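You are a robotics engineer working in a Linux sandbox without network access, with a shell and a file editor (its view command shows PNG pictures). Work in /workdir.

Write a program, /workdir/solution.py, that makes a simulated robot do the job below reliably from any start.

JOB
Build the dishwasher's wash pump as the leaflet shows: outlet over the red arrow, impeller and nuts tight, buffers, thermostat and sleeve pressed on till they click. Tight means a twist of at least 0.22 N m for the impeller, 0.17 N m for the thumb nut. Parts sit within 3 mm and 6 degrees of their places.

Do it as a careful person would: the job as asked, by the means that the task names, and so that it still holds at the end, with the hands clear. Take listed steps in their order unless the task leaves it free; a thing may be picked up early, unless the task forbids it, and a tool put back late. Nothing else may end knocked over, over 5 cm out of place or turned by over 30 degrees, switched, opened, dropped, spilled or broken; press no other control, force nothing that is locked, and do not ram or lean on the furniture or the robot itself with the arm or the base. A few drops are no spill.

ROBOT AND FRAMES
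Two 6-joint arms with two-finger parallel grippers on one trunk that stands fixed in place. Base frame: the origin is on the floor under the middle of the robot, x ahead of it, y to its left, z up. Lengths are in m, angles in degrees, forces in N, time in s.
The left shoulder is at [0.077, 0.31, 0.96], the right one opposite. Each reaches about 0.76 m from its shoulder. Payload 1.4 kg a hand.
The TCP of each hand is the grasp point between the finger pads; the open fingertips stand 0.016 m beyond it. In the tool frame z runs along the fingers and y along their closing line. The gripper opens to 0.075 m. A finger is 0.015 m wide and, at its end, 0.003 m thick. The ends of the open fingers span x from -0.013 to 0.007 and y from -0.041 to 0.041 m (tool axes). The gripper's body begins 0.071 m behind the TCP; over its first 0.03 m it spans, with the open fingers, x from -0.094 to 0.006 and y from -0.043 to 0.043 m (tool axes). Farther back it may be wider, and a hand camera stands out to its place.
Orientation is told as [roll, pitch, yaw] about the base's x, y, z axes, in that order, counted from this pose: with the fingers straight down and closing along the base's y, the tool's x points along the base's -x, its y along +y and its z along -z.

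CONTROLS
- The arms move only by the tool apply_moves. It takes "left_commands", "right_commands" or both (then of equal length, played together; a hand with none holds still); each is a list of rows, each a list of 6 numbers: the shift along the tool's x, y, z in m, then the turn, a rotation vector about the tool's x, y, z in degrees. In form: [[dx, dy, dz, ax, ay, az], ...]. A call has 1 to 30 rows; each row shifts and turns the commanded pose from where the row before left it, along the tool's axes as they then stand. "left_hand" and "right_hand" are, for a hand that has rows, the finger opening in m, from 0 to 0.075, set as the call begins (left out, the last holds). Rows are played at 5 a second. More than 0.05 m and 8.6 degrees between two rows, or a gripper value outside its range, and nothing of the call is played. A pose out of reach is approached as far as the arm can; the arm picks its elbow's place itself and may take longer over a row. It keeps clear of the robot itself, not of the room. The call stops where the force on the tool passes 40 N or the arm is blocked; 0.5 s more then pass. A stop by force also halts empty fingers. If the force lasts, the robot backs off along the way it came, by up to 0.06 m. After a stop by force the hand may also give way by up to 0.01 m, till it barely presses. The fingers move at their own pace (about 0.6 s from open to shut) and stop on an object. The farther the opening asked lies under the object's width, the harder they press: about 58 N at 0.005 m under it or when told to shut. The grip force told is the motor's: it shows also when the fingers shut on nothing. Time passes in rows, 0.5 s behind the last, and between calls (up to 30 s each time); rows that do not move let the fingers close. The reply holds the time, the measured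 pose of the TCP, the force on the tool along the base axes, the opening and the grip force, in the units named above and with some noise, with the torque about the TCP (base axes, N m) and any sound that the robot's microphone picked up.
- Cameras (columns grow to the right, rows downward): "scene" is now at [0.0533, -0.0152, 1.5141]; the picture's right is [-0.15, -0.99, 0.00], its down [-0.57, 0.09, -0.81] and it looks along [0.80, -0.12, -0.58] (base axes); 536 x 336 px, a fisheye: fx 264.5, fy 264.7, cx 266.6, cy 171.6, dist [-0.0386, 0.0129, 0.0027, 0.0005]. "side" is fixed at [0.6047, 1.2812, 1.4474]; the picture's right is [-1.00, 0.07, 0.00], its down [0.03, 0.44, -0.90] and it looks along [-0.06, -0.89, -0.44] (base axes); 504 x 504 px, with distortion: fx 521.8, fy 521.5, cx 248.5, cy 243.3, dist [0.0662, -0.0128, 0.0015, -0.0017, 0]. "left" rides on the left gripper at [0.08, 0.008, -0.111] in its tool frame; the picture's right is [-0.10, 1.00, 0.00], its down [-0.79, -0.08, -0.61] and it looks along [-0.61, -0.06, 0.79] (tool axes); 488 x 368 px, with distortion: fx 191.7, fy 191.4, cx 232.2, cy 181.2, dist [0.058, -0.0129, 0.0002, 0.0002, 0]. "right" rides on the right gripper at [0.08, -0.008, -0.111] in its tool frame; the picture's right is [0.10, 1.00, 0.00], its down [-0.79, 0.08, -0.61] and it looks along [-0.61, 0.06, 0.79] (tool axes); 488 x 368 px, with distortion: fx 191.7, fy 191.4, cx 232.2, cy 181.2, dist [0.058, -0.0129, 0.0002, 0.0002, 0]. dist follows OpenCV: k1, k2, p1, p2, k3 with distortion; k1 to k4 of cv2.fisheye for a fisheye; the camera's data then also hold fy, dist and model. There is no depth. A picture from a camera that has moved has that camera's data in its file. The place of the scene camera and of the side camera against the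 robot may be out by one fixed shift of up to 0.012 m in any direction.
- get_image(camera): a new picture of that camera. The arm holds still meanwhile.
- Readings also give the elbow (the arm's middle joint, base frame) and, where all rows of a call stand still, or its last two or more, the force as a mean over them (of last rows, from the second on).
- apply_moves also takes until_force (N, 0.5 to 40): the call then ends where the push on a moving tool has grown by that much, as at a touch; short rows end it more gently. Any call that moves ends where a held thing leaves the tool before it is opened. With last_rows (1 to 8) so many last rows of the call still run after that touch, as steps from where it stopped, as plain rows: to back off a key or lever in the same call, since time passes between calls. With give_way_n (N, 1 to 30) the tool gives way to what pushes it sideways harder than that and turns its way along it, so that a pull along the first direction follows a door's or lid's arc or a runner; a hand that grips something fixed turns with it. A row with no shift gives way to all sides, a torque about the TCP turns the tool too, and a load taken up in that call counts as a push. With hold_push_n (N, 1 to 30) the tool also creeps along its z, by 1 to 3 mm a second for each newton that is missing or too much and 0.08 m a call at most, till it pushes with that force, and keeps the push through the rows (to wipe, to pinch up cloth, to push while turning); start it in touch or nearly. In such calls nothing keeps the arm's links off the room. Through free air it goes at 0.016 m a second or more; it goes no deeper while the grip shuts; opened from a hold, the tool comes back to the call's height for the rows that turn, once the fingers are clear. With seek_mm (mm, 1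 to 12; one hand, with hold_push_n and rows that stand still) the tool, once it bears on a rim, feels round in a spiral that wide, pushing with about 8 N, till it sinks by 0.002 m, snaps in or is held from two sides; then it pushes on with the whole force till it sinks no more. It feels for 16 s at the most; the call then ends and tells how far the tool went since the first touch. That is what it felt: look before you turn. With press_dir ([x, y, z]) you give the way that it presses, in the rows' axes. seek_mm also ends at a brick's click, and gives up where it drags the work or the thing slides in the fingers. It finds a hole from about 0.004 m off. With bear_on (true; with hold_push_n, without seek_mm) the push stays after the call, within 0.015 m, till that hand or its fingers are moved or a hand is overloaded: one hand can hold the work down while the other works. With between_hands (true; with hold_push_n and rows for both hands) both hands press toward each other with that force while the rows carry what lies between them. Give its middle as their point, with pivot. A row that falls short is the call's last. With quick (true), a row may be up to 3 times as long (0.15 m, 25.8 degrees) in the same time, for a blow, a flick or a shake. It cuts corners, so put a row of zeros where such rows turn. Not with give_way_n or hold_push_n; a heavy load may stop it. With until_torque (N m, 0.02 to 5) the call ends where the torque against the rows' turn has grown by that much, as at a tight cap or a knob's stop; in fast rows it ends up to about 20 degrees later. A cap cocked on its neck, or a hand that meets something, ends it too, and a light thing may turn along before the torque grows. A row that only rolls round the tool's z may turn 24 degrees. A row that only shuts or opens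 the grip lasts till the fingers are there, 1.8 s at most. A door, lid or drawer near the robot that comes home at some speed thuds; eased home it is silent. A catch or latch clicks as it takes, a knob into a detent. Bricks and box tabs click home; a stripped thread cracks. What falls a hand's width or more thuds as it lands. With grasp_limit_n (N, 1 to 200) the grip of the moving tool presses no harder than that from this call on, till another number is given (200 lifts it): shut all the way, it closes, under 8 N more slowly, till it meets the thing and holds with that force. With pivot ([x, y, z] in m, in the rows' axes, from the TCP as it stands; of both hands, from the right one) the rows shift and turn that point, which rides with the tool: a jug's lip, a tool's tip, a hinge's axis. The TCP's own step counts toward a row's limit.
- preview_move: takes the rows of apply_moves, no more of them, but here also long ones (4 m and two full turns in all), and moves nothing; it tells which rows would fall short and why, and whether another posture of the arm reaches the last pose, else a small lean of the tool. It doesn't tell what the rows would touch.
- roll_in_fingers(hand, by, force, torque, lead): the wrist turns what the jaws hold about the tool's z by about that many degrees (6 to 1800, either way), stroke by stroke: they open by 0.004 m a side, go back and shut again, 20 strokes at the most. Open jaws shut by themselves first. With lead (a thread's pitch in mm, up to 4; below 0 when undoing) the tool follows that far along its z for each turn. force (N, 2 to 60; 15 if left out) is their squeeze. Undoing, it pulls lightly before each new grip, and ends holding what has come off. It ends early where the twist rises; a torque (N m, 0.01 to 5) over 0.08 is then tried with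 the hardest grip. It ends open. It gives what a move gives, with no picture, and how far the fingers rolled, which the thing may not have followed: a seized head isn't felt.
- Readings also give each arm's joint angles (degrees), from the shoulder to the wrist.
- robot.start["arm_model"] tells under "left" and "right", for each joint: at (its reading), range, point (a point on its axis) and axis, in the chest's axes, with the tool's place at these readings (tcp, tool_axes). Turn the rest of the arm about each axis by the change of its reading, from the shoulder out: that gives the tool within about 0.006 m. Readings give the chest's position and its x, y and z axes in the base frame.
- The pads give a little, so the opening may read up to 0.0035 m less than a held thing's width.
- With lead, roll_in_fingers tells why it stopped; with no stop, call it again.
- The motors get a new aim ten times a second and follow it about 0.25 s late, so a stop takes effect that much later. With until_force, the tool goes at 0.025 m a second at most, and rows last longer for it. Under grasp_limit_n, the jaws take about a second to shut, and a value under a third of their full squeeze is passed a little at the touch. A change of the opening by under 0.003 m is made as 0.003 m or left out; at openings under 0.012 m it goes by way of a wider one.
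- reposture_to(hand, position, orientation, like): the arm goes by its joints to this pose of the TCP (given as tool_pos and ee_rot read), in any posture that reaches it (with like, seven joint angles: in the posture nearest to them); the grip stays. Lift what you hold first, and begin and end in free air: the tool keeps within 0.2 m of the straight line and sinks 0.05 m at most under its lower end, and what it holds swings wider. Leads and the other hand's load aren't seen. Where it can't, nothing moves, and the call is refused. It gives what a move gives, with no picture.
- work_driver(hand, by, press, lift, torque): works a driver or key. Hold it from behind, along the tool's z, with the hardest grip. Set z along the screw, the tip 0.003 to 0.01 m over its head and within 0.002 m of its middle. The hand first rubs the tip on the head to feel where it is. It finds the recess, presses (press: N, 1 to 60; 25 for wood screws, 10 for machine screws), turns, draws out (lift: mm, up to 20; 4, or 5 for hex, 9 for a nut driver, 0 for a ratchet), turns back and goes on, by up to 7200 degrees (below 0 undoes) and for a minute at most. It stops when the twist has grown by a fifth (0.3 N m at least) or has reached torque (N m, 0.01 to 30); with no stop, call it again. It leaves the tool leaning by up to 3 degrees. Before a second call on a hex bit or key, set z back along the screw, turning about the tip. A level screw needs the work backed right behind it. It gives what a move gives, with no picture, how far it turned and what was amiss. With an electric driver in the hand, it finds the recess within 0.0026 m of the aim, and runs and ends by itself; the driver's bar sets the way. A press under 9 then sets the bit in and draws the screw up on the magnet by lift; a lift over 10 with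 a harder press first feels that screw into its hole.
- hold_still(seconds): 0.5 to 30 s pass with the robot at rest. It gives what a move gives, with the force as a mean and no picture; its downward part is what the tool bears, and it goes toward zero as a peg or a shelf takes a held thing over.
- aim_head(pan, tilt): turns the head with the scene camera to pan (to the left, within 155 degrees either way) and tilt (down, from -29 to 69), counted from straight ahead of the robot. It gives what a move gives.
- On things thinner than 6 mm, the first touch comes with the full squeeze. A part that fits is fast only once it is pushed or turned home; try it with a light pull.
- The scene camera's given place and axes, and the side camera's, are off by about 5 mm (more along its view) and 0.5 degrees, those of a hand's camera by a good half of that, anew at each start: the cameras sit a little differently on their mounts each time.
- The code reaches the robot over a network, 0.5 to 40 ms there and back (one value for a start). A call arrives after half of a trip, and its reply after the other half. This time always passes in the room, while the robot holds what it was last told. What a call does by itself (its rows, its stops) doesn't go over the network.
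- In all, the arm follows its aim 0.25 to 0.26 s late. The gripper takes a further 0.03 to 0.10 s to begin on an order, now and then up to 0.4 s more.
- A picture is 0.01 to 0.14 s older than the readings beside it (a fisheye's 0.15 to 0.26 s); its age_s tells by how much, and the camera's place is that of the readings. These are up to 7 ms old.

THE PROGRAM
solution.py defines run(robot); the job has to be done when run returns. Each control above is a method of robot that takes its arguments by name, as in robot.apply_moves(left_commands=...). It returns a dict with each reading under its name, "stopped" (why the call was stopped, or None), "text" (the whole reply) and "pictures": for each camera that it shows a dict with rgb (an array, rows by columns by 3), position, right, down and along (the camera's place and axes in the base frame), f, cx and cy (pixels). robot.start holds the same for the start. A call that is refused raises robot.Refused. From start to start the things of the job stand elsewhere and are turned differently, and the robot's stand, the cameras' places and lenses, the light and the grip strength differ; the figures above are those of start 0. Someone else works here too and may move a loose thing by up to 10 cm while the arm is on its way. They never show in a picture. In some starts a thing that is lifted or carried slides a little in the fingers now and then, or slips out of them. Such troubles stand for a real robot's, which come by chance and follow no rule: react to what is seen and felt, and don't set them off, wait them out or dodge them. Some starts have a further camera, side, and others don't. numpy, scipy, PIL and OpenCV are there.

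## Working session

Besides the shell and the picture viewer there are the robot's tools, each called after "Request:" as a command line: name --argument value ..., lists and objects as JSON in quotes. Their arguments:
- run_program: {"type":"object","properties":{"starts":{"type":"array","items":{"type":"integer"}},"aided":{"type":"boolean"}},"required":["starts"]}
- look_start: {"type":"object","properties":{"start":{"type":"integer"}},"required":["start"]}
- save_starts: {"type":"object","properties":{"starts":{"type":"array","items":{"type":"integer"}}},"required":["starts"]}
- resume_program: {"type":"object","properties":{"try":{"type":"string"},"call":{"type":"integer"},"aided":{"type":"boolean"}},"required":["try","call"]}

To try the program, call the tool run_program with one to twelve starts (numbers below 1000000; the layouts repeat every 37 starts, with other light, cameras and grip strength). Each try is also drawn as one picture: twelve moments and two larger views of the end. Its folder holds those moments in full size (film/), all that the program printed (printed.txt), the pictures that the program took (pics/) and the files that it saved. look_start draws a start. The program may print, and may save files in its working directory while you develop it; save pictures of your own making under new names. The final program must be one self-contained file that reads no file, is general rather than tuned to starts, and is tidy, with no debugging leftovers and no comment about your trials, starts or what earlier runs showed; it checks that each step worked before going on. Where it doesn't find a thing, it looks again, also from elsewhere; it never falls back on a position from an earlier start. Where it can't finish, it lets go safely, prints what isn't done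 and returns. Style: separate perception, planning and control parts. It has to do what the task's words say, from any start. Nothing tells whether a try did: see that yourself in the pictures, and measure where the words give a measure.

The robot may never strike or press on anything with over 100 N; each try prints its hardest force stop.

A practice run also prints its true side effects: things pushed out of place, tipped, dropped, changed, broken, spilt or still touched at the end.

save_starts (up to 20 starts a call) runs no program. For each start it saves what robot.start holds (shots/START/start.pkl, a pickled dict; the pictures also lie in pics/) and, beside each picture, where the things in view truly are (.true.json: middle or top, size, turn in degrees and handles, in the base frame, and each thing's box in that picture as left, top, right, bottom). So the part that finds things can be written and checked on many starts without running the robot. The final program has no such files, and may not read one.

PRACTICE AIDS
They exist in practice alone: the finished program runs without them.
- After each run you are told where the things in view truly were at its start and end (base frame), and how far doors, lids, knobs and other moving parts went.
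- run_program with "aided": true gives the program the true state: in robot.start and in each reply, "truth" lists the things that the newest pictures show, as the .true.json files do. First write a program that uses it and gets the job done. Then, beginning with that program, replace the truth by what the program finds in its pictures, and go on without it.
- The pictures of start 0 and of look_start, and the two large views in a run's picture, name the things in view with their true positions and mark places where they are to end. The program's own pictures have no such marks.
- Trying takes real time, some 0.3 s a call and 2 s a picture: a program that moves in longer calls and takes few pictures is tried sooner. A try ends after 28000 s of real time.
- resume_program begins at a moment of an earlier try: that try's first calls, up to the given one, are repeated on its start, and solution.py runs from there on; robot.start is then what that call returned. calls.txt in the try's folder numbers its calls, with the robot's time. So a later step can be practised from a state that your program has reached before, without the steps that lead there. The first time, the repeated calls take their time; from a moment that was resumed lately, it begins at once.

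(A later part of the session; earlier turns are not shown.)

```bash
cd /workdir; cat src/g_control.py src/h_moves.py
```

```text
# =============================================================================================
# Control: joint moves that make up for friction and softness
# =============================================================================================

ROWS_PER_CALL = 30
LONGEST_LEAD = 114.  # of the aim over the tool; with much more the arm counts as blocked
FRICTION = np.array([.3, .8, .7, .5, .4, .4]) * DEG  # how far each joint trails its aim
STIFFNESS = np.array([1.25, 1.25, 1.25, .29, .29, .29]) / DEG  # N m per radian


class Arm:
    """One arm's readings and aims, as joint angles."""

    def __init__(self, side, reply):
        self.side = side
        self.q = self.aim = reported_joints(reply, side)
        self.trail = {-1: -FRICTION.copy(), 1: FRICTION.copy()}
        self.sense = np.zeros(6)

    def expected_trail(self, sense):
        return np.where(sense > 0, self.trail[1], self.trail[-1])

    def aims_along(self, path):
        """Aims under which the joints follow a path; also which way each joint moved last."""
        aim, last, sense, aims = self.aim, self.q, np.zeros(6), []
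        for q in path:
            moving = abs(q - last) > .03 * DEG
            sense = np.where(moving, np.sign(q - last), sense)
            last = np.where(moving, q, last)
            aim = np.where(sense != 0, last + self.expected_trail(sense), aim)
            aims.append(aim)
        return aims, sense

    def learn_trail(self, sense):
        """After a move through free air, how far the joints trail shows their friction."""
        surprise = np.clip(self.aim - self.q - self.expected_trail(sense), -.4 * DEG, .4 * DEG)
        for way, trail in self.trail.items():
            trail += surprise * np.where(sense == way, .7, .15) * (sense != 0)

    def lead_for(self, q, force, point):
        """How far the aims must lie ahead of q to push with a force at a point of the tool."""
        slope = jacobian(self.side, q, transform(forward(self.side, q), point))
        return slope[:3].T @ force / 1000 / STIFFNESS

    def lead(self):
        """How far the aim lies ahead of the tool."""
        return norm(difference(forward(self.side, self.aim), forward(self.side, self.q))[:3])

    def rows_to(self, aims):
        """Rows of apply_moves that lead through the aims."""
        rows, last = [], forward(self.side, self.aim)
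        for aim in aims:
            goal = forward(self.side, aim)
            gap = difference(goal, last)
            count = int(max(norm(gap[:3]) / 49.5, norm(gap[3:]) / (8.55 * DEG))) + 1
            for step in [between(last, goal, (k + 1) / count) for k in range(count)]:
                change = inverse(last) @ step
                rows.append(np.r_[change[:3, 3] / 1000, rotation_vector(change[:3, :3]) / DEG])
                last = step
            self.aim = aim
        return [row.tolist() for row in rows]


class Rig:
    """The robot's controls; every reply is passed on to the world's estimate."""

    def __init__(self, robot, world):
        self.robot, self.world = robot, world
        self.arms = {side: Arm(side, robot.start) for side in SIGN}
        self.reply, self.clicks = robot.start, 0
        self.take(robot.start)

    def take(self, reply):
        self.reply = reply
        self.clicks += any(sound in str(reply.get('heard')) for sound in ('snap', 'click'))
        for side, arm in self.arms.items():
            q = reported_joints(reply, side)
            arm.sense = np.where(abs(q - arm.q) > .15 * DEG, np.sign(q - arm.q), arm.sense)
            arm.q = q
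            self.world.joints_moved(side, q, arm.sense, reply[side + '_grip_width'] * 1000)
        return reply

    def play(self, aims, **options):
        """Plays aims for one arm or both."""
        rows = {side: self.arms[side].rows_to(aims[side]) for side in aims}
        length = max(map(len, rows.values()))
        for first in range(0, length, ROWS_PER_CALL):
            commands = {side + '_commands': (own + [[0.] * 6] * (length - len(own)))
                        [first:first + ROWS_PER_CALL] for side, own in rows.items()}
            reply = self.take(self.robot.apply_moves(**commands, **options))
            if reply['stopped'] or any('out of reach' in key for key in reply):
                note('cut', reply['stopped'], [(k, v) for k, v in reply.items() if 'reach' in k])
                for side in aims:
                    self.settle_aim(side)
                if not reply['stopped']:
                    raise Crowded('a move fell short')
                raise (Slipped if 'left the tool' in reply['stopped'] else Trouble)(reply['stopped'])

    def glide(self, paths, free=True, opening=None):
        """Moves along joint paths; `free` says that nothing can be in the way."""
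        plans = {side: self.arms[side].aims_along(path) for side, path in paths.items()}
        options = {} if opening is None else {side + '_hand': opening / 1000 for side in paths}
        self.play({side: aims for side, (aims, _) in plans.items()}, **options)
        for side, (_, sense) in plans.items() if free else ():
            self.arms[side].learn_trail(sense)

    def settle_aim(self, side):
        """Makes the robot's own aim equal to the one kept here."""
        arm = self.arms[side]
        tool = forward(side, arm.q)
        angles = Rotation.from_matrix(tool[:3, :3] @ FINGERS_DOWN).as_euler('xyz', degrees=True)
        arm.aim = arm.q
        try:
            self.take(self.robot.reposture_to(hand=side, position=(tool[:3, 3] / 1000).tolist(),
                                              orientation=angles.tolist()))
        except self.robot.Refused:
            pass

    def ease(self, side):
        """Takes the push off a tool that bears on something."""
        arm = self.arms[side]
        for _ in range(3):
            lead = arm.aim - arm.q
            self.play({side: [arm.q + lead / 2, arm.q]})
            if abs(lead).max() < 4 * DEG:
                break

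    def grip(self, side, opening, squeeze=None):
        """Sets the fingers' opening and returns the one that they reach."""
        options = {side + '_hand': opening / 1000}
        if squeeze:
            options['grasp_limit_n'] = squeeze
        try:
            self.play({side: [self.arms[side].aim] * 2}, **options)
        except Slipped:
            self.play({side: [self.arms[side].aim] * 2}, **options)
        return self.world.hands[side].opening

    def force(self, side):
        """The push on the tool, as a mean if the last rows stood still."""
        return np.array(self.reply.get(side + '_mean force', self.reply[side + '_ft_force']))

    def twist(self, side):
        """The torque (N m) that resists the tool's turning clockwise about the vertical."""
        return self.reply[side + '_torque'][2]

    def picture(self, name):
        picture = self.robot.get_image(camera=name)['pictures'][name]
        camera = self.world.cameras[name]
        if name == 'scene':
            camera.local, self.world.known = reported_camera(picture), {}
        return View(picture, camera)

    def head_picture(self, pan, tilt):
        self.take(self.robot.aim_head(pan=pan, tilt=tilt))
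        self.take(self.robot.hold_still(seconds=.5))
        return self.picture('scene')


# =============================================================================================
# Skills: moving the hands and looking
# =============================================================================================

JOINT_SETS = [list(joints) for count in range(1, 7) for joints in itertools.combinations(range(6), count)]
# Places over a tray (x, y in the bench's frame, for the left side), distances and turns to look from.
SURVEY = [(-85, 320, 330, 0), (55, 290, 260, -10), (-110, 420, 240, 15), (-130, 260, 230, -10),
          (40, 440, 260, 10), (-150, 80, 260, 0), (-30, 300, 210, 30), (60, 120, 280, 0)]


class Mover:
    """Moves of the hands, and the looks that keep the estimate up to date."""

    def __init__(self, robot):
        self.world = World(robot.start)
        self.rig, self.planner = Rig(robot, self.world), Planner(self.world)

    def tool(self, side):
        return self.world.pose(self.world.hands[side])

    def held(self, side):
        return next((t for t in self.world.things if t.parent is self.world.hands[side]), None)

    def look(self, side, *wanted, seek=False):
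        """Takes a picture with a hand's camera; with `seek`, also looks for the lost parts."""
        finder = Finder(self.world, self.rig.picture(side))
        merits = finder.update([thing for thing in wanted if thing.parent is not None])
        if seek:
            finder.find([part for part in self.world.parts if part.parent is None])
        return merits

    def watch(self, thing, *others):
        """Looks at a thing with each hand's camera that has it in sight; its best merit."""
        merits = [self.look(side, thing, *others).get(thing, 0) for side in SIGN
                  if thing.parent is not None and self.planner.in_sight(side, thing)]
        return max(merits, default=0)

    def slide(self, side, tool, pace=1., free=True, opening=None):
        path = self.planner.straight(side, self.tool(side), tool, pace)
        self.rig.glide({side: path}, free, opening)

    def lift(self, side, height, pace=1.):
        """Straight up, as far toward this height as the arm reaches."""
        for share in (1, .75, .5, .25):
            goal = raised(self.tool(side), height * share)
            if self.world.joints_for(side, goal)[1] > -4:
                return self.slide(side, goal, pace)

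    def go(self, side, tool, opening=None):
        """Travels to a pose. If need be the other arm makes way, and this one goes round by its parking place."""
        path = self.planner.route(side, tool)
        for hindrance in (OTHER[side], side, OTHER[side]):
            if path is None and self.park(hindrance):
                path = self.planner.route(side, tool)
        if path is None:
            raise Crowded('there is no free way for the %s arm' % side)
        self.rig.glide({side: path}, opening=opening)

    def go_both(self, tools, opening=None):
        """Both arms travel, at the same time if their ways keep apart."""
        paths = {side: self.planner.route(side, tool) for side, tool in tools.items()}
        if None not in paths.values() and self.planner.keep_apart(paths):
            return self.rig.glide(paths, opening=opening)
        for side in sorted(tools, key=lambda side: paths[side] is None):
            self.go(side, tools[side], opening)

    @staticmethod
    def parking(side):
        return pose((250, 520 * SIGN[side], 990), hand_axes(35 * DEG * SIGN[side], 15 * DEG))

    def park(self, side):
        """Takes an arm out of the way, if need be after a step aside. True if it could."""
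        sidesteps = [pose((x, y * SIGN[side], z)) @ self.tool(side)
                     for x, y, z in ((0, 90, 20), (-60, 40, 20), (-40, 0, 70), (40, 60, 20))]
        for sidestep in [None] + sidesteps:
            if sidestep is not None:
                reachable = self.planner.margin(side, [sidestep]) > LEAST_MARGIN
                path = self.planner.route(side, sidestep) if reachable else None
                if path is None:
                    continue
                self.rig.glide({side: path})
            path = self.planner.route(side, self.parking(side))
            if path is not None:
                self.rig.glide({side: path})
                return True
        return False

    def creep(self, side, point, twist, radius=0., free=True):
        """A small move of a point that rides with the hand, by the joints that make it most
        exactly. The turn about the vertical counts as it shows at the given radius."""
        world, arm = self.world, self.rig.arms[side]
        base, true = world.arm_frame(side), arm.q + world.hands[side].bend(world.state, arm.q)
        slope = np.kron(np.eye(2), base[:3, :3]) @ jacobian(side, true, transform(inverse(base), point))
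        weights = np.array([1, 1, .4, 14, 14, radius + 3])
        slope, wanted = slope * weights[:, None], twist * weights
        options = []
        for joints in JOINT_SETS:
            step = np.zeros(6)
            step[joints] = np.linalg.solve(slope[:, joints].T @ slope[:, joints] + 20 * np.eye(len(joints)),
                                           slope[:, joints].T @ wanted)
            turning_back = step * (arm.aim - arm.q) < 0
            scatter = np.where(turning_back, (.2, .1, .1, .07, .07, .07), .03) * (step != 0) * DEG
            options.append((norm(slope @ step - wanted) ** 2 + norm(norm(slope.T) * scatter) ** 2, step))
        step, before = min(options, key=lambda option: option[0])[1], arm.q
        self.rig.glide({side: [arm.q + step * share for share in ((.7, 1) if twist[2] < -2 else (1,))]}, free)
        note('creep', twist[:3], 'dq', step / DEG, 'miss', (arm.q - before - step) / DEG, (slope @ (arm.q - before) - wanted)[:3] / weights[:3])

    def push(self, side, tool, force, point):
        """Aims at a pose and pushes beyond it with a force that acts at a point of the tool."""
        arm = self.rig.arms[side]
        q = self.world.joints_for(side, tool)[0]
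        lead = arm.lead_for(arm.q, force, point)
        aim = q + lead + np.clip(lead + q - arm.q, arm.trail[-1], arm.trail[1])
        self.rig.play({side: [(arm.aim + aim) / 2, aim, aim, aim]})

    def find_bench(self):
        """Takes the arms out of the head's view and finds the trays and the motor."""
        world, rig = self.world, self.rig
        for side in SIGN:
            Fitter(world, View(rig.robot.start['pictures'][side], world.cameras[side])).fit(
                [world.hands[side].fingers])
            rig.settle_aim(side)
        rig.glide({side: self.planner.straight(side, self.tool(side), pose((0, 80 * sign, 10)) @ self.parking(side))
                   for side, sign in SIGN.items()})
        if not any(find_bench(world, view) and Finder(world, view).find_motor() for view in self.head_views()):
            raise Trouble('the bench with the motor is not in sight')

    def head_views(self):
        for pan, tilt in ((0, 62), (0, 50), (25, 55), (-25, 55)):
            yield self.rig.head_picture(pan, tilt)

    def find_motor(self):
        """Makes sure of the motor's place from the head, and looks for it if it has been moved."""
        world = self.world
        self.go_both({side: self.parking(side) for side in SIGN})
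        for view in self.head_views():
            finder, before = Finder(world, view), world.snapshot()
            if finder.merit(world.motor) > SEEN:
                return
            world.restore(before)
            if finder.find_motor():
                return
        raise Trouble('the motor is not in sight')

    def survey(self, enough):
        """Looks over the bench from one place after another till `enough` says so."""
        world = self.world
        for x, y, distance, turn in SURVEY:
            tools = {side: self.planner.viewpoint(
                side, transform(world.pose(world.bench), (x, y * sign, 0)), distance, turn * sign * DEG)
                for side, sign in SIGN.items()}
            tools = {side: tool for side, tool in tools.items() if tool is not None}
            for group in [tools] if y > 200 else [{side: tool} for side, tool in tools.items()]:
                if group and not enough():
                    self.go_both(group, FULL_OPENING)
                    for side in group:
                        self.look(side, seek=True)
                    note('survey missing', [p.name for p in world.parts if p.parent is None])

    def inspect(self, side, thing, distance=230., turn=0.):
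        """Takes a look at a thing from near by; its merit there."""
        middle = transform(self.world.pose(thing), thing.shape.middle)
        tool = self.planner.viewpoint(side, middle, distance, turn)
        if tool is None:
            return 0
        self.go(side, tool)
        return self.look(side, thing).get(thing, 0)
```

```bash
cd /workdir; cat src/i_skills.py
```

```text
# =============================================================================================
# Skills: taking, threading, pressing and screwing
# =============================================================================================

LEADING = {'housing': 41.}  # height on a part of the holes that are threaded, if not at its foot
THREADED = 3.2  # depth under its gate from which a part counts as threaded
FIRM_PUSH = 34.  # N as read, for what has to click
SNUG = .17  # N m as read, from which a thread no longer runs freely
# How a part is screwed on: the squeeze while it runs and for the last bit, and the torque (as
# read, which is with the arm's friction) that makes it tight with some to spare.
Thread = namedtuple('Thread', 'running_squeeze final_squeeze torque')
THREADS = {'impeller': Thread(24, 40, .39), 'nut': Thread(35, 60, .34)}


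class Builder(Mover):
    """What the hands do with the parts."""

    def __init__(self, robot):
        super().__init__(robot)
        self.origins = {}  # where on the bench each part was last taken up

    def approach(self, side, thing, grip, opening, leeway=1.):
        """Brings the fingers down to a pose on a thing that rests somewhere.
        False if the thing turns out to lie elsewhere."""
        world, planned, merit = self.world, self.world.pose(thing), 0

        def miss(height):
            goal = raised(world.pose(thing) @ grip, height)
            return difference(goal @ pose(PINCH), self.tool(side) @ pose(PINCH))

        def correct(height, tries, free):
            for _ in range(tries):
                twist = miss(height)
                if norm(twist[:2]) < leeway and abs(twist[2]) < 1:
                    break
                self.creep(side, transform(self.tool(side), PINCH), twist * (1, 1, 1, free, free, 0), free=free)

        top = transform(planned, thing.shape.cloud)[:, 2].max()
        clear = max(top + 6 - transform(planned @ grip, PINCH)[2], 9)
        for height, move in ((max(HOVER, clear + 9), self.go), (clear, self.slide)):
            move(side, raised(world.pose(thing) @ grip, height), opening=opening)
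            merit = max(merit, self.look(side, thing).get(thing, 0))
            moved = difference(world.pose(thing), planned) if thing.parent else np.full(6, np.inf)
            if norm(moved[:3]) > 12 or norm(moved[3:]) > 15 * DEG or thing is world.motor and merit < SEEN:
                return False
        if merit < GONE:
            return False
        correct(clear - 2, 3, True)
        if leeway < 1:
            self.look(side, thing)
            correct(clear - 4, 3, True)
            correct(max(clear - 8, 0), 1, False)
        if miss(0)[2] < -3:
            self.slide(side, pose(miss(0)[:3]) @ self.tool(side), .5, free=False)
        leeway = 1.5
        correct(0, 3, False)
        note('at grip', thing.name, miss(0)[:3], miss(0)[3:] / DEG)
        if miss(0)[2] < -3:
            raise Trouble('the fingers came down on something')
        return True

    def pick(self, side, thing, grip):
        """Takes hold of a thing that rests somewhere. False if it turns out to lie elsewhere."""
        opening = opening_for(thing.name)
        if not self.approach(side, thing, grip, opening, min(1., (opening - HOLDS[thing.name].width) / 6)):
            return False
        if thing.parent is self.world.bench:
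            self.origins[thing] = thing.local
        self.take_hold(side, thing, HOLDS[thing.name].squeeze)
        return True

    def nip(self, side, hold):
        """Closes the fingers just a little into a piece of rubber; returns their opening."""
        asked = wanted = hold.width - hold.nip
        for retry in range(6):
            if retry:
                self.rig.grip(side, hold.width + 3.5)
            width = self.rig.grip(side, asked, hold.squeeze)
            note('nip', asked, width, self.rig.reply[side + '_finger_force'])
            if abs(width - wanted) < .25 + .2 * hold.nip:
                break
            asked += .5 * np.clip(wanted - width, -1, 1)
        return width

    def take_hold(self, side, thing, squeeze):
        """Shuts the fingers on a thing, which centres it between them."""
        world, hand, hold = self.world, self.world.hands[side], HOLDS[thing.name]
        width = self.nip(side, hold) if hold.nip else self.rig.grip(side, 0, squeeze)
        note('gripped', thing.name, width, self.rig.reply[side + '_finger_force'])
        if not max(hold.width - 7, 1) < width < hold.width + 3:
            self.rig.grip(side, opening_for(thing.name))
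            raise Trouble('the fingers did not close on the %s' % thing.name)
        hand.width = width
        world.attach(thing, hand)
        world.loosen(thing, np.r_[.4, 2, .2, np.array([2, .5, 2]) * DEG])
        axis = thing.local[:3, 2]
        level = rotation(np.cross(axis, axis * (1, 0, 1)))
        aside = hold.aside * np.sign(thing.local[1, 3])
        goal = pose(thing.local[:3, 3] * (1, 0, 1) + Y * aside, level @ thing.local[:3, :3])
        world.constrain(thing, hand, goal, [1, 3 if abs(axis[2]) > abs(axis[0]) else 5],
                        np.array([.2 + .02 * hold.aside, (.5 + .05 * hold.aside) * DEG]))

    def check_hold(self, side, thing, merit=1.):
        """The fingers shut when a part slips out; a lightly nipped one has to be seen."""
        hand = self.world.hands[side]
        if hand.opening < hand.width - 3 or HOLDS[thing.name].nip and merit < GONE * .7:
            raise Slipped('the %s slipped out of the fingers' % thing.name)

    def let_go(self, side, thing, seat):
        """Opens the fingers and leaves a thing where it is on its seat."""
        world = self.world
        self.rig.grip(side, min(world.hands[side].opening + 10, FULL_OPENING))
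        world.attach(thing, seat.base)
        if seat.base is world.bench:
            world.loosen(thing, spread(1, 4, 5, 1))
            world.constrain(thing, seat.base, seat.local, [2, 3, 4], spread(0, .2, .3, 0)[2:5])
        else:
            world.loosen(thing, spread(1.5, 1, 3, .5))
            goal = raised(self.as_turned(thing, seat).local, self.height(thing, seat))
            world.constrain(thing, seat.base, goal, [0, 1, 3, 4], spread(.8, 0, 1.5, 0)[[0, 1, 3, 4]])

    def as_turned(self, thing, seat):
        """Of a seat's equivalent turns, the one that a thing has now."""
        spin = bearing((inverse(seat.local) @ self.world.relative(thing, seat.base))[:, 0])
        if thing.shape.folds:
            spin = wrap(spin * thing.shape.folds) / -thing.shape.folds + spin
        return seat._replace(local=seat.local @ turned(Z * spin))

    def offset(self, thing, seat, height=0.):
        """The twist that would bring a thing to this height over its seat, and the point on the
        thing for which it is told."""
        lead = pose(Z * LEADING.get(thing.name, 0))
        here = self.world.pose(thing) @ lead
        goal = self.world.pose(seat.base) @ self.as_turned(thing, seat).local
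        return difference(raised(goal, height) @ lead, here), here[:3, 3]

    def height(self, thing, seat):
        return -self.offset(thing, seat)[0][2]

    def threaded(self, thing, seat):
        """Is a thing on its way down its seat, so that it can't fall off?"""
        twist = self.offset(thing, seat)[0]
        return (norm(twist[:2]) < 5 and norm(twist[3:]) < 15 * DEG
                and -6 < -twist[2] < (seat.clear if seat.drop else seat.gate - THREADED + 1))

    def tool_over(self, thing, seat, height):
        """The pose of the hand that holds a thing at this height over its seat."""
        return raised(self.world.pose(seat.base) @ seat.local, height) @ inverse(thing.local)

    def bring(self, side, thing, seat):
        """Carries a held thing over its seat, with the other hand's camera placed to watch.
        True if the motor shows there, or what has been fitted to it."""
        world, other = self.world, OTHER[side]
        tools = [self.tool_over(thing, seat, height) for height in (seat.gate + 3, 0, seat.clear + HOVER)]
        tools += [self.tool_over(thing, seat._replace(local=seat.local @ turned(Z * share * seat.twist)), 0)
                  for share in (.5, 1)]
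        lookout = self.planner.lookout(other, thing, tools)
        goals = {side: self.tool_over(thing, seat, seat.clear + 20)}
        if lookout is None or rows_between(lookout, self.tool(other)) > .01:
            goals[other] = self.parking(other) if lookout is None else lookout
        self.go_both(goals)
        self.check_hold(side, thing)
        world.loosen(thing, SLIDE)
        seen = [self.look(camera, thing, world.motor) for camera in SIGN if self.planner.in_sight(camera, thing)]
        self.check_hold(side, thing, max((merits.get(thing, 0) for merits in seen), default=1))
        twist = self.offset(thing, seat, seat.clear + 20)[0]
        pump = [merits[member] for merits in seen for member in world.family(world.motor)
                if member in merits and member.shape.radius > 30]
        note('brought', twist[:3], twist[3:] / DEG, [fmt(m.get(thing, -1)) for m in seen], [fmt(m) for m in pump])
        if norm(twist[3:]) > 12 * DEG or norm(twist[:3]) > 15:
            raise Trouble('the %s has shifted in the fingers' % thing.name)
        return max(pump, default=1) > GONE

    def steer(self, side, thing, seat, height, free=False):
        """One small move of a held thing toward a height on its seat's axis; how far it is left
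        off that axis."""
        radius = 56. * bool(thing.shape.folds and seat.gate)
        twist, point = self.offset(thing, seat, height)
        twist[2] = min(twist[2], max(twist[2] - 1, 0))
        self.creep(side, point, twist, radius, free)
        self.check_hold(side, thing)
        twist = self.offset(thing, seat)[0]
        note('steer', height, 'h', -twist[2], twist[:2], twist[3:] / DEG, self.rig.force(side))
        return np.hypot(norm(twist[:2]), radius * twist[5])

    def sink(self, side, thing, seat, goal, stride, beyond=4.):
        """Lets a held thing down to a height, in strides so short that the soft arm presses only
        lightly on what stops it. True if it got there."""
        aim = height = self.height(thing, seat)
        while height > goal:
            aim = max(min(aim, height) - stride, goal - beyond, height - max(stride, 5))
            self.steer(side, thing, seat, aim, free=beyond < 2)
            before, height = height, self.height(thing, seat)
            if height > max(before - .5, goal) and before - aim > min(beyond, 4) - .1:
                return False
        return True

    def align(self, side, thing, seat):
        """Brings a held thing exactly onto its seat's axis, a little over the gate."""
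        self.sink(side, thing, seat, seat.gate + 9.5, 14, 1.5)
        for height, leeway in ((seat.gate + 5, .6), (seat.gate + 2.2, .3)):
            self.world.loosen(thing, SLIDE / 4)
            self.watch(thing)
            for _ in range(4):
                if self.steer(side, thing, seat, height, free=True) < leeway:
                    break

    def wiggle(self, side, thing, seat, reach):
        """Rubs a held thing to and fro on what it has caught on, till it sinks. True if it did."""
        start, pull = self.height(thing, seat), 1.2
        lead = transform(thing.local, Z * LEADING.get(thing.name, 0))
        for k in range(12):
            target = polar(reach * (.6 + k / 28), 2.6 * k)
            way = (target + self.offset(thing, seat)[0][:3]) * (1, 1, 0)
            way /= norm(way) + 1e-9
            swing = turned(Z * .4 * DEG * reach * np.sin(1.7 * k) * bool(thing.shape.folds))
            turn = self.as_turned(thing, seat)
            tool = self.tool_over(thing, turn._replace(local=turn.local @ swing), start - 1.5)
            self.push(side, pose(target) @ tool, way * pull - Z * 2, lead)
            self.check_hold(side, thing)
            twist = self.offset(thing, seat)[0]
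            note('wiggle', k, 'h', -twist[2], 'at', -twist[:2], 'for', target[:2], 'pull', pull, self.rig.force(side))
            if -twist[2] < start - 2.2:
                return True
            pull = np.clip(pull + .3 * (target + twist[:3]) @ way, 0, 4)
        return False

    def thread(self, side, thing, seat):
        """Gets a held thing onto or into what begins at its seat's gate."""
        for reach in (1.6, 2.2, 1.6, 3.):
            self.align(side, thing, seat)
            for _ in range(2):
                if self.sink(side, thing, seat, seat.gate - THREADED, 2.5):
                    note('THREADED', thing.name)
                    return
                if not self.wiggle(side, thing, seat, reach):
                    break
            self.rig.ease(side)
            self.lift(side, 10, .5)
            self.world.loosen(thing, SLIDE)
        raise Trouble('the %s does not go on' % thing.name)

    def run_down(self, side, thing, seat, loose):
        """Lets a threaded part down as far as it goes; a `loose` one must get to its seat."""
        stride = 5 if HOLDS[thing.name].nip else 8
        for _ in range(4):
            if (self.sink(side, thing, seat, 1.2, stride) or not loose or self.height(thing, seat) < 3.7
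                    or not self.wiggle(side, thing, seat, 1.6)):
                break
        note('down', self.height(thing, seat))

    def press(self, side, point, most, way=12.):
        """Pushes down at a point of the tool, harder and harder till something clicks, the push
        reaches so many newtons, or the tool has come to rest beyond the expected way."""
        rig, start, clicks, force, felt, depth = self.rig, self.tool(side), self.rig.clicks, 3., 0., 0.
        while max(force, felt) < most and rig.clicks == clicks:
            self.push(side, raised(start, -depth - 1.5), -Z * force, point)
            before, depth = depth, max(start[2, 3] - self.tool(side)[2, 3], 0)
            felt, room = norm(rig.force(side)), LONGEST_LEAD / rig.arms[side].lead() - 1
            if way + force / 6 < depth < before + 1.5 or depth > way + 10 or room < .03:
                break
            note('press', force, rig.force(side), difference(self.tool(side), start)[:3], difference(self.tool(side), start)[3:] / DEG)
            force += min(np.clip((most + 2 - felt) / 3, 1, 3.5 if depth < before + 3 else 1), room * force)
        rig.ease(side)
        note('eased', rig.force(side))

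    def poke(self, thing, spots, opening, most):
        """Presses on a part with the fingertips."""
        plan = self.planner.touch(thing, spots, opening)
        if plan is None:
            raise Trouble('the fingers find no way to the %s' % thing.name)
        note('poke', thing.name, plan.side, 'lean', tilt_of(-plan.grip) / DEG)
        if self.approach(plan.side, thing, raised(plan.grip, 2.5), opening, .7):
            self.press(plan.side, TOE, most)
            self.world.loosen(thing, spread(.3, 3, 2, 0))
        return plan.side

    def turn(self, side, tools, force):
        """Follows the poses of a turn while pushing down; the torque that is left at its end."""
        arm = self.rig.arms[side]
        path = [self.world.joints_for(side, tool)[0] for tool in tools]
        aims = arm.aims_along(path)[0]
        pushing = [aim + arm.lead_for(q, -Z * force, PINCH) for q, aim in zip(path, aims)]
        self.rig.play({side: pushing + aims[-1:]})
        return self.rig.twist(side)

    def screw(self, side, thing, seat):
        """Screws a held part on, stroke by stroke, and tightens it. The hand ends up holding it."""
        world, rig, thread = self.world, self.rig, THREADS[thing.name]
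        seat, grip = self.as_turned(thing, seat), inverse(thing.local)

        def tool_at(angle, height):
            return raised(world.pose(seat.base) @ seat.local @ turned(Z * angle), height) @ grip

        def arc(start, end, height):
            return [tool_at(start + share * (end - start), height) for share in stations(abs(end - start) / ROW_TURN)]

        def regrip(squeeze):
            self.let_go(side, thing, seat)
            self.look(side, thing)
            rig.glide({side: [world.joints_for(side, tool)[0] for tool in arc(angle, high, self.height(thing, seat))]})
            self.take_hold(side, thing, squeeze)

        low, high = self.planner.twist_range(side, thing, tool_at)
        note('range', low / DEG, high / DEG)
        if high - low < 35 * DEG:
            raise Trouble('the hand has no room to turn the %s' % thing.name)
        if min(self.planner.arms_gap(side, world.joints_for(side, tool)[0])
               for tool in arc(low, high, 0)) < self.planner.arm_gap:
            self.park(OTHER[side])
        rig.grip(side, 0, thread.running_squeeze)
        angle, total, torque, first = 0., 0., 0., self.height(thing, seat)
        while torque < SNUG:
            if total > 3600 * DEG or total > 900 * DEG and self.height(thing, seat) > max(first - .8, 3):
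                raise Trouble('the thread of the %s does not take' % thing.name)
            if angle < low + 5 * DEG:
                regrip(thread.running_squeeze)
                angle = high
            step = (angle - low) / np.ceil((angle - low) / (60 * DEG))
            torque = self.turn(side, arc(angle, angle - step, self.height(thing, seat) - 1), 2.5)
            angle, total = angle - step, total + step
            note('turn', total / DEG, 'h', self.height(thing, seat), 'tq', rig.reply[side + '_torque'], 'lag', difference(tool_at(angle, 0), self.tool(side))[5] / DEG, 'w', world.hands[side].opening)
        if angle < low + 25 * DEG:
            rig.ease(side)
            regrip(thread.final_squeeze)
            angle = high
        rig.grip(side, 0, thread.final_squeeze)
        while torque < thread.torque:
            if angle < low:
                raise Trouble('the %s does not get tight' % thing.name)
            angle -= 2 * DEG
            torque = self.turn(side, [tool_at(angle, self.height(thing, seat))] * 2, 0)
            note('tighten', angle / DEG, 'h', self.height(thing, seat), 'tq', rig.reply[side + '_torque'], 'lag', difference(tool_at(angle, 0), self.tool(side))[5] / DEG, 'w', world.hands[side].opening, rig.reply[side + '_finger_force'])
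        rig.ease(side)

    def drag(self, side, place):
        """Slides the held motor over the mat to a place, pulling as hard as that takes, and
        upward as well to ease its friction."""
        start = self.tool(side)
        way = (place - self.world.place(self.world.motor)) * (1, 1, 0)
        along, pull, done = way / norm(way), 9., 0.
        for _ in range(40):
            if done > norm(way) - 4 or pull > 19:
                break
            ahead = min(done + 10, norm(way))
            self.push(side, pose(along * ahead) @ start, (along + .7 * Z) * pull, PINCH)
            done = (self.tool(side) - start)[:3, 3] @ along
            pull += np.clip(.2 * (ahead - done), -2, 1.5)
        note('dragged', done, norm(way), pull)
        self.push(side, pose(along * done) @ start, 0 * X, PINCH)

    def put_down(self, side, thing, seat):
        """Sets a held thing down on the bench."""
        self.go(side, self.tool_over(thing, seat, 18))
        self.check_hold(side, thing)
        self.look(side, thing)
        self.sink(side, thing, seat, -1, 6, 3)
        self.rig.ease(side)
        self.let_go(side, thing, seat)
        self.lift(side, hover_for(thing.name))
        self.look(side, thing)
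```

```bash
cd /workdir; cat src/j_job.py src/dev.py x7.py mk.sh g.sh; sed -n 150,175p src/b_models.py
```

```text
# =============================================================================================
# The job
# =============================================================================================

# A step of the leaflet: the part, what it sits on and where, the heights over that place at
# which it is threaded and at which it is clear of everything, and how it is made fast.
Step = namedtuple('Step', 'part base place gate clear fixing', defaults=(0., None))
STEPS = [Step('buffer', 'motor', (*pin, BASE_TOP), 12.3, fixing='click') for pin in PINS] + [
    Step('capacitor', 'motor', (*CUP, BASE_TOP), 20.8),
    Step('slinger', 'motor', (0, 0, 52), 50.7),
    Step('seal plate', 'motor', (0, 0, 62), 66.1),
    Step('seal seat', 'motor', (0, 0, 66.5), 36.2),
    Step('spring seal', 'motor', (0, 0, 78.5), 24.2, fixing='push'),
    Step('impeller', 'motor', (0, 0, 92.5), 10.2, fixing='thread'),
    Step('gasket', 'seal plate', (0, 0, 4.5), 9., 44., 'stretch'),
    Step('heater tube', 'seal plate', (0, 0, 4.5), 9.5, 44.),
    Step('guide ring', 'heater tube', (0, 0, 22.5), 21.),
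    Step('housing', 'motor', (0, 0, 70.5), 17.6, 58.),
] + [Step('nut', 'motor', (*stud, 118), 10.1, fixing='thread') for stud in STUDS] + [
    Step('thermostat', 'housing', (*SOCKET, 52), 9.1, fixing='click'),
    Step('sleeve', 'housing', (0, 0, 47), 27., fixing='click'),
    Step('clamp ring', 'sleeve', (0, 0, 3.5), 36.1),
]
# Where the fingertips press on a part that has to go further down: height on it, and opening.
POKES = {'buffer': (19.6, 0), 'thermostat': (27, 0), 'sleeve': (3.5, 40), 'slinger': (3, 17), 'gasket': (4, 0)}
ATTEMPTS = 9
WORK_PLACE = (390., 0, TABLE_HEIGHT)  # where both arms reach the motor well
MAT = np.array([(-115., -40, 0), (0, 40, 0)])  # the motor's places on its mat, in the bench's frame


class Job(Builder):
    """The steps of the leaflet, each checked, and tried again where it has not worked."""

    def __init__(self, robot):
        super().__init__(robot)
        self.fitted, self.tight = [], set()

    def loose(self, name):
        return [part for part in self.world.found() if part.name == name and part not in self.fitted]

    def set_up(self):
        """Finds everything, and draws the motor nearer if the arms would hardly reach it."""
        world = self.world
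        self.find_bench()
        self.survey(lambda: all(part.parent is not None for part in world.parts))
        place = np.clip(transform(inverse(world.pose(world.bench)), WORK_PLACE), *MAT)
        for _ in range(4):
            seat = Seat(world.bench, pose(place, world.motor.local[:3, :3]))
            if norm(difference(seat.local, world.motor.local)[:2]) < 25:
                break
            try:
                plan = self.planner.transfer(world.motor, world.pose(world.motor), seat)
                if plan is None:
                    break
                if self.pick(plan.side, world.motor, plan.grip):
                    self.drag(plan.side, transform(world.pose(world.bench), place))
                    self.leave_motor(plan.side, seat)
                else:
                    self.find_motor()
            except Trouble as trouble:
                note('TROUBLE', trouble)
                for side in SIGN:
                    self.leave_motor(side, seat)
                self.find_motor()

    def leave_motor(self, side, seat):
        motor = self.world.motor
        if self.held(side) is motor:
            self.let_go(side, motor, seat)
            self.world.constrain(motor, seat.base, seat.local, [2, 3, 4], spread(0, .05, .02, 0)[2:5])
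            self.world.loosen(motor, spread(2, 0, 0, 3))
        self.rise(side)
        self.look(side, motor)

    def rise(self, side):
        """Takes a hand up off whatever it is near."""
        if Obstacles(self.world).gap(self.tool(side), *self.planner.body(side)) < 20:
            self.lift(side, 60)

    def seat_for(self, step):
        base = next(thing for thing in [self.world.motor] + self.fitted if thing.name == step.base)
        return Seat(base, pose(step.place), step.gate, max(step.gate, step.clear),
                    -90 * DEG * (step.fixing == 'thread'), (step.gate + 2) * (step.fixing == 'stretch'))

    def choose(self, name, seat):
        """A loose part of this kind and the plan for it; by way of a free place, if need be."""
        world, planner = self.world, self.planner
        things = sorted(self.loose(name), key=lambda thing: (round(tilt_of(thing.local) / .3), norm(world.place(thing)[:2])))
        for plan_for in (lambda thing: planner.transfer(thing, world.pose(thing), seat),
                         lambda thing: planner.detour(thing, seat)):
            for thing in things:
                plan = plan_for(thing)
                if plan:
                    return thing, plan
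        if things:
            raise Trouble('no hand can bring the %s to its place' % name)
        raise Lost('the %s is not to be found' % name)

    def seat_to_suit(self, side, thing, seat):
        """The turn of a seat that suits the way in which a part sits in the hand."""
        chosen = self.planner.placing(side, thing.name, inverse(thing.local), seat, Obstacles(self.world))[1]
        if chosen is None:
            raise Trouble('the %s sits badly in the fingers' % thing.name)
        return chosen

    def fetch(self, name, seat):
        """Takes up a part; returns the hand, the part and the turn of the seat that suits the grip."""
        world = self.world
        for side in SIGN:
            if self.held(side):
                return side, self.held(side), self.seat_to_suit(side, self.held(side), seat)
        for _ in range(5):
            self.survey(lambda: self.loose(name))
            thing, plan = self.choose(name, seat)
            side, height = plan.side, 35 if thing.parent is world.bench else seat.clear + 15
            note('plan', name, side, plan.score, plan.seat.base.name, 'lean', tilt_of(-plan.grip) / DEG)
            if not self.pick(side, thing, plan.grip):
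                self.rise(side)
                self.look(side, thing, seek=True)
                continue
            self.lift(side, height)
            self.check_hold(side, thing)
            world.loosen(thing, SLIDE)
            self.check_hold(side, thing, self.look(side, thing).get(thing, 1))
            note('in hand', difference(thing.local, inverse(plan.grip))[:3], difference(thing.local, inverse(plan.grip))[3:] / DEG)
            if plan.seat.base is world.bench:
                self.put_down(side, thing, plan.seat)
            elif rows_between(thing.local, inverse(plan.grip)) < .4:
                return side, thing, plan.seat
            else:
                return side, thing, self.seat_to_suit(side, thing, seat)
        raise Trouble('the %s could not be taken up' % name)

    def put_away(self, side, thing):
        """Sets a held part down at a free place, standing if the hand can do that."""
        world, planner = self.world, self.planner
        ways = resting_ways(thing.name)
        across = abs(thing.local[2, 2]) < .6
        origin = transform(world.pose(world.bench) @ self.origins.get(thing, pose()), thing.shape.middle)
        origin[2] = world.support_height(origin)
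        spots = itertools.islice(planner.free_places(thing, (350, 260 * SIGN[side], 0)), 12)
        for spot in itertools.chain(spots, [origin] * (thing in self.origins)):
            for rest in ways[0] if across else ways[-1][:1]:
                local = inverse(world.pose(world.bench)) @ pose(spot) @ rest
                if across:
                    local = local @ turned(Z * (bearing(-local[2]) - bearing(thing.local[2])))
                seat = planner.placing(side, thing.name, inverse(thing.local), Seat(world.bench, local), Obstacles(world))[1]
                if seat:
                    return self.put_down(side, thing, seat)
        raise Trouble('there is no place to set the %s down' % thing.name)

    def still_holds(self, side, thing):
        hand = self.world.hands[side]
        if hand.opening < hand.width - 3:
            return False
        self.world.loosen(thing, SLIDE)
        return self.look(side, thing).get(thing, 0) > GONE * .7 or not HOLDS[thing.name].nip

    def recover(self, trouble, seat):
        """Empties the hands and takes them up, so that the step can be tried again. A part that
        only seemed to have slipped stays in the hand."""
        world = self.world
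        self.planner.arm_gap += 10 * isinstance(trouble, Crowded)
        for side in SIGN:
            thing, hand = self.held(side), world.hands[side]
            if thing and self.threaded(thing, seat):
                self.rig.ease(side)
                self.let_go(side, thing, seat)
                world.loosen(thing, spread(0, 1 + .5 * max(self.height(thing, seat), 0), 0, 0))
            elif thing and not self.still_holds(side, thing):
                thing.parent = None
            elif thing and isinstance(trouble, Slipped):
                return
            elif thing:
                self.rise(side)
                self.put_away(side, thing)
            self.rise(side)
        self.find_motor()

    def spots_on(self, thing):
        """Points to press on, with headings for the hand. A ring is pressed where it is highest."""
        height, aside = POKES[thing.name][0], HOLDS[thing.name].aside
        if not aside:
            return [(Z * height, heading, 0) for heading in HEADINGS]
        there, points = self.world.pose(thing), ring(aside + .7, height, 24)
        return [(point, bearing(there[:3, :3] @ (point * (1, 1, 0))) + way * 90 * DEG, 2 * there[2, :3] @ point)
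                for point in points for way in (1, -1)]

    def drive_home(self, side, thing, seat, fixing, attempt):
        """Takes a held part the rest of its way, makes it fast, and lets go of it."""
        foot = thing.local[:3, 3]
        if fixing == 'stretch':
            self.align(side, thing, seat)
        else:
            if not self.threaded(thing, seat):
                self.thread(side, thing, seat)
            self.run_down(side, thing, seat, loose=fixing is None)
        if fixing == 'thread':
            self.screw(side, thing, seat)
            self.tight.add(thing)
        elif fixing == 'click' and tilt_of(-self.tool(side)) < 50 * DEG:
            self.press(side, foot, FIRM_PUSH)
        elif fixing == 'push':
            self.press(side, foot, FIRM_PUSH, self.height(thing, seat) - 2)
        elif fixing != 'stretch':
            self.press(side, foot, min(3.5 + 6 * attempt, 16))
        self.let_go(side, thing, seat)
        self.world.loosen(thing, spread(0, 1 + .5 * max(self.height(thing, seat), 0), 0, 0))

    def sits_well(self, side, thing, seat, leeway):
        """Takes the hand away and looks whether a part is on its seat."""
        merit = 0
        for height in (25, max(35, thing.shape.height - 10)):
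            self.lift(side, height)
            merit = max(merit, self.watch(thing))
        for camera in (side, OTHER[side]):
            if merit < GONE:
                merit = self.inspect(camera, thing, 200.)
        if merit < GONE:
            thing.parent = None
            return False
        twist = self.offset(thing, seat)[0]
        note('RESULT', thing.name, 'merit', merit, -twist[:3], twist[3:] / DEG, 'z', self.world.relative(thing, self.world.motor)[2, 3])
        return max(norm(twist[:2]) - 1, abs(twist[2]), norm(twist[3:]) * thing.shape.radius) < leeway

    def attempt(self, step, seat, count):
        """Does what is still missing of a step; returns the hand that worked and the part."""
        world = self.world
        thing = next((part for part in self.loose(step.part) if self.threaded(part, seat)), None)
        if thing is None:
            side, thing, seat = self.fetch(step.part, seat)
            if not self.bring(side, thing, seat):
                self.find_motor()
                self.bring(side, thing, self.seat_to_suit(side, thing, seat))
            self.drive_home(side, thing, seat, step.fixing, 0)
        elif step.part in POKES:
            most = FIRM_PUSH if step.fixing == 'click' else min(6 + 4 * count, 22)
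            side = self.poke(thing, self.spots_on(thing), POKES[step.part][1], most)
        else:
            plan = self.planner.transfer(thing, world.pose(thing), seat)
            if plan is None or not self.pick(plan.side, thing, plan.grip):
                raise Trouble('the %s cannot be taken hold of again' % step.part)
            side = plan.side
            self.drive_home(side, thing, seat, step.fixing, count)
        return side, thing

    def carry_out(self, step):
        world, seat, clicks = self.world, self.seat_for(step), self.rig.clicks
        self.planner.arm_gap, trouble, last_trouble = ARM_GAP, None, None
        for count in range(ATTEMPTS):
            try:
                if trouble:
                    self.recover(trouble, seat)
                trouble = None
                side, thing = self.attempt(step, seat, count)
                fast = {'click': self.rig.clicks > clicks, 'thread': thing in self.tight}.get(step.fixing, True)
                if self.sits_well(side, thing, seat, 4 if step.fixing in ('click', 'thread') else 2.4) and fast:
                    self.fitted.append(thing)
                    world.loosen(world.motor, spread(.2, 0, 0, .1))
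                    return
            except Trouble as new_trouble:
                note('TROUBLE', new_trouble)
                if isinstance(new_trouble, Lost) and isinstance(last_trouble, Lost):
                    raise
                trouble = last_trouble = new_trouble
        raise Trouble(str(trouble or 'the %s does not get home' % step.part))

    def withdraw(self, seat):
        """Lets go of what is held, as safely as can be, and parks both hands."""
        try:
            self.recover(None, seat)
        except Trouble as trouble:
            print('While withdrawing:', trouble)


import pickle,time,os,traceback
np.set_printoptions(precision=2,suppress=True,linewidth=220)
DEV={'robot':None,'notes':None}
class Rec:
    def __init__(s,robot):
        s.robot=robot;s.start=robot.start;s.Refused=robot.Refused;s.f=open('log.pkl','wb');s.n=0;s.t=time.time();s.clock=robot.start.get('clock',0)
        pickle.dump(('start',{},robot.start),s.f);DEV.update(robot=s,notes=open('notes.txt','w'),looks=open('looks.pkl','wb'))
    def __getattr__(s,name):
        def call(**kw):
            r=getattr(s.robot,name)(**kw);s.n+=1;pickle.dump((name,kw,r),s.f);s.f.flush();s.clock=r.get('clock',s.clock)
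            for k,v in r.items():
                if 'sound' in k or 'heard' in k or 'micro' in k or 'leaves' in k or 'slip' in k: note('SOUND',k,v)
            return r
        return call
def fmt(x):
    if isinstance(x,(float,np.floating)): return f'{x:.2f}'
    if isinstance(x,dict): return '{'+' '.join(f'{getattr(k,"name",k)}:{fmt(v)}' for k,v in x.items())+'}'
    return str(x)
def note(*a):
    if DEV['notes']: DEV['notes'].write(f"{DEV['robot'].n:4d} {DEV['robot'].clock:6.1f} "+' '.join(map(fmt,a))+'\n');DEV['notes'].flush()
def all_nodes(w): return [w.bench,*w.hands.values(),*w.cameras.values(),*w.things,w.floor]
def dump_world(w,kind=np.float64):
    N=all_nodes(w);ix=lambda n:None if n is None else N.index(n)
    return dict(state=w.state.copy(),cov=w.covariance.astype(kind),nodes=[(ix(n.parent),n.local,n.misses) if isinstance(n,Node) else (n.q,n.sense,n.opening) for n in N[:-1]])
def load_world(w,d):
    N=all_nodes(w);w.state=d['state'].copy();w.covariance=d['cov'].astype(float);w.known={}
    for n,x in zip(N,d['nodes']):
        if isinstance(n,Node): n.parent,n.local,n.misses=None if x[0] is None else N[x[0]],x[1],x[2]
        else: n.q,n.sense,n.opening=x
_update=Finder.update
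def _logged(self,wanted=()):
    if not DEV['notes']: return _update(self,wanted)
    w=self.world;a=dump_world(w,np.float32);m=_update(self,wanted);b=dump_world(w);b['cov']=None
    pickle.dump((DEV['robot'].n,self.view.camera.name,[w.things.index(t) for t in wanted],a,b),DEV['looks']);DEV['looks'].flush()
    note('look',self.view.camera.name,{t:m.get(t,-1.) for t in wanted});return m
Finder.update=_logged
import json
def nip_test(job,name,widths):
    w=job.world
    job.survey(lambda: job.loose(name))
    thing,plan=job.choose(name,job.seat_for(STEPS[3]));side=plan.side
    look=job.planner.lookout
    job.approach(side,thing,plan.grip,opening_for(name),.5)
    for width,limit in widths:
        job.rig.grip(side,width,limit);job.rig.take(job.rig.robot.hold_still(seconds=1));note('NIP',name,width,limit,w.hands[side].opening,job.rig.reply[side+'_finger_force'])
        keep=w.snapshot();Finder(w,job.rig.picture(side)).fit([]);v=job.rig.picture(side)
        start=job.tool(side);job.lift(side,12);note('lifted',w.hands[side].opening,job.rig.reply[side+'_finger_force']);job.rig.picture(side);job.slide(side,start,.5)
        job.rig.grip(side,opening_for(name),200);w.loosen(thing,spread(2,.1,.1,0));job.look(side,thing)
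        job.creep(side,transform(job.tool(side),PINCH),difference(w.pose(thing)@plan.grip@pose(PINCH),job.tool(side)@pose(PINCH))*(1,1,1,0,0,0))
    job.lift(side,60)
def run(robot):
    robot=Rec(robot);job=Job(robot);w=job.world;s=int(os.getcwd().split('start')[-1])
    todo=json.load(open('/workdir/todo.json')).get(str(s),list(range(18)));step=STEPS[0]
    try:
        job.set_up();note('motor now',w.place(w.motor))
        for k in todo:
            if k==100: nip_test(job,'slinger',[(16,200),(15.2,200),(14.6,200),(14,200),(0,1),(0,2)]);continue
            if k==101: nip_test(job,'sleeve',[(38,200),(37,200),(36,200),(34.5,200),(0,1),(0,2)]);continue
            step=STEPS[k];note('STEP',k,step.part,time.time()-robot.t,time.process_time())
            try: job.carry_out(step)
            except Trouble as e:
                note('FAILED',k,e);job.withdraw(job.seat_for(step))
                if step.part in ('seal plate','housing','heater tube','sleeve'): break
        job.go_both({side:job.parking(side) for side in SIGN})
    except Exception: note(traceback.format_exc())
    note('END',time.time()-robot.t,time.process_time())
#!/bin/bash
# usage: mk.sh script.py
cd /workdir; cat src/[a-y]_*.py src/dev.py "$@" > solution.py; python -m py_compile solution.py
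#!/bin/bash
# g.sh run [extra pattern]
grep -E "STEP|TROUBLE|FAILED|RESULT|Error|File|END|poke|SOUND|cut|lost${2:+|$2}" /workdir/runs/$1/notes.txt | cut -c1-${W:-140}
    'right tray': Shape([Tube(4, 7, TRAY_FLOOR, 14, '', *HOLDER)], TRAY_OUTLINE, folds=1),
    'motor': Shape(
        [Tube(38.2, 45, 48, 62, 'TtS'), Tube(0, 43, 8, 51), Tube(0, 4, 51, 102.7, 'TS'),
         Tube(15.6, 17, BASE_TOP, 29.1, 'TtBS', *CUP)]
        + [Tube(0, 3.9, BASE_TOP, 20.6, 'TBS', *pin) for pin in PINS]
        + [Tube(0, 9.5, 47.6, 51.7, 'T', *stud) for stud in STUDS]
        + [Tube(0, 2.47, 51.7, 128.1, 'TS', *stud) for stud in STUDS],
        slab_outline(BASE_HALF, 0, BASE_TOP, 4)
        + [Line(ARROW[k - 1], ARROW[k]) for k in range(3)], folds=1),
    'buffer': Shape([Tube(4.2, 11, 0, 1, 'B'), Tube(4.2, 11.7, 1, 5.5, 'TBS'), Tube(0, 11, 5.5, 12.7),
                     Tube(0, 11.2, 12.7, 16.5, 'TS'), Tube(0, 10, 16.5, 19.6, 'TS')]),
    'capacitor': Shape([Tube(0, 14, 0, 51.8, 'TBS'), Tube(0, 14, 31.8, 44, 'TB'),
                        Tube(0, 11.9, 51, 51.9, 'T'), Tube(0, 5, 52, 60)]),
    'slinger': Shape([Tube(4.5, 12, 0, 3, 'TB'), Tube(4.5, 7.5, 3, 9, 'TtS')]),
    'seal plate': Shape(
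        [Tube(5.1, 46.1, 0, 4.6, 'TtB'), Tube(37, 40, 4.5, 13.1, 'TtB'), Tube(38, 39, 13.1, 14),
         Tube(11, 14.9, 4.5, 10.2, 'Tt')]
        + [Tube(3.2, 9.55, 0, 4.45, 'TtB', *stud) for stud in STUDS], folds=3),
    'seal seat': Shape([Tube(4.9, 10.5, 0, 8.2, 'TBS'), Tube(4.9, 10.2, 8.2, 12.2, 'TtS')]),
    'spring seal': Shape([Tube(4.5, 11.5, 10.8, 14.2, 'TtBS'), Tube(4.5, 9.7, 0, 4, 'BS'),
                          Tube(4.5, 10.2, 4, 10.8), Tube(4.5, 11.2, 5, 9.8)]),
    'impeller': Shape([Tube(4.3, 26, 0, 4.2, 'TB'), Tube(15, 26, 13.9, 17.2, 'TtB'),
                       Tube(15, 22, 4.2, 13.9)]),
    'gasket': Shape([Tube(40.3, 45.5, 1.8, 2.2, 'Tt'), Tube(41.2, 44.7, 0, 4)]),
    'heater tube': Shape([Tube(32, 36, 0, 27.8, 'TtBS')]),
    'guide ring': Shape([Tube(28, 30.9, 0, 5.4, 'B'), Tube(28, 36, 5.4, 8.4, 'TB'),
```

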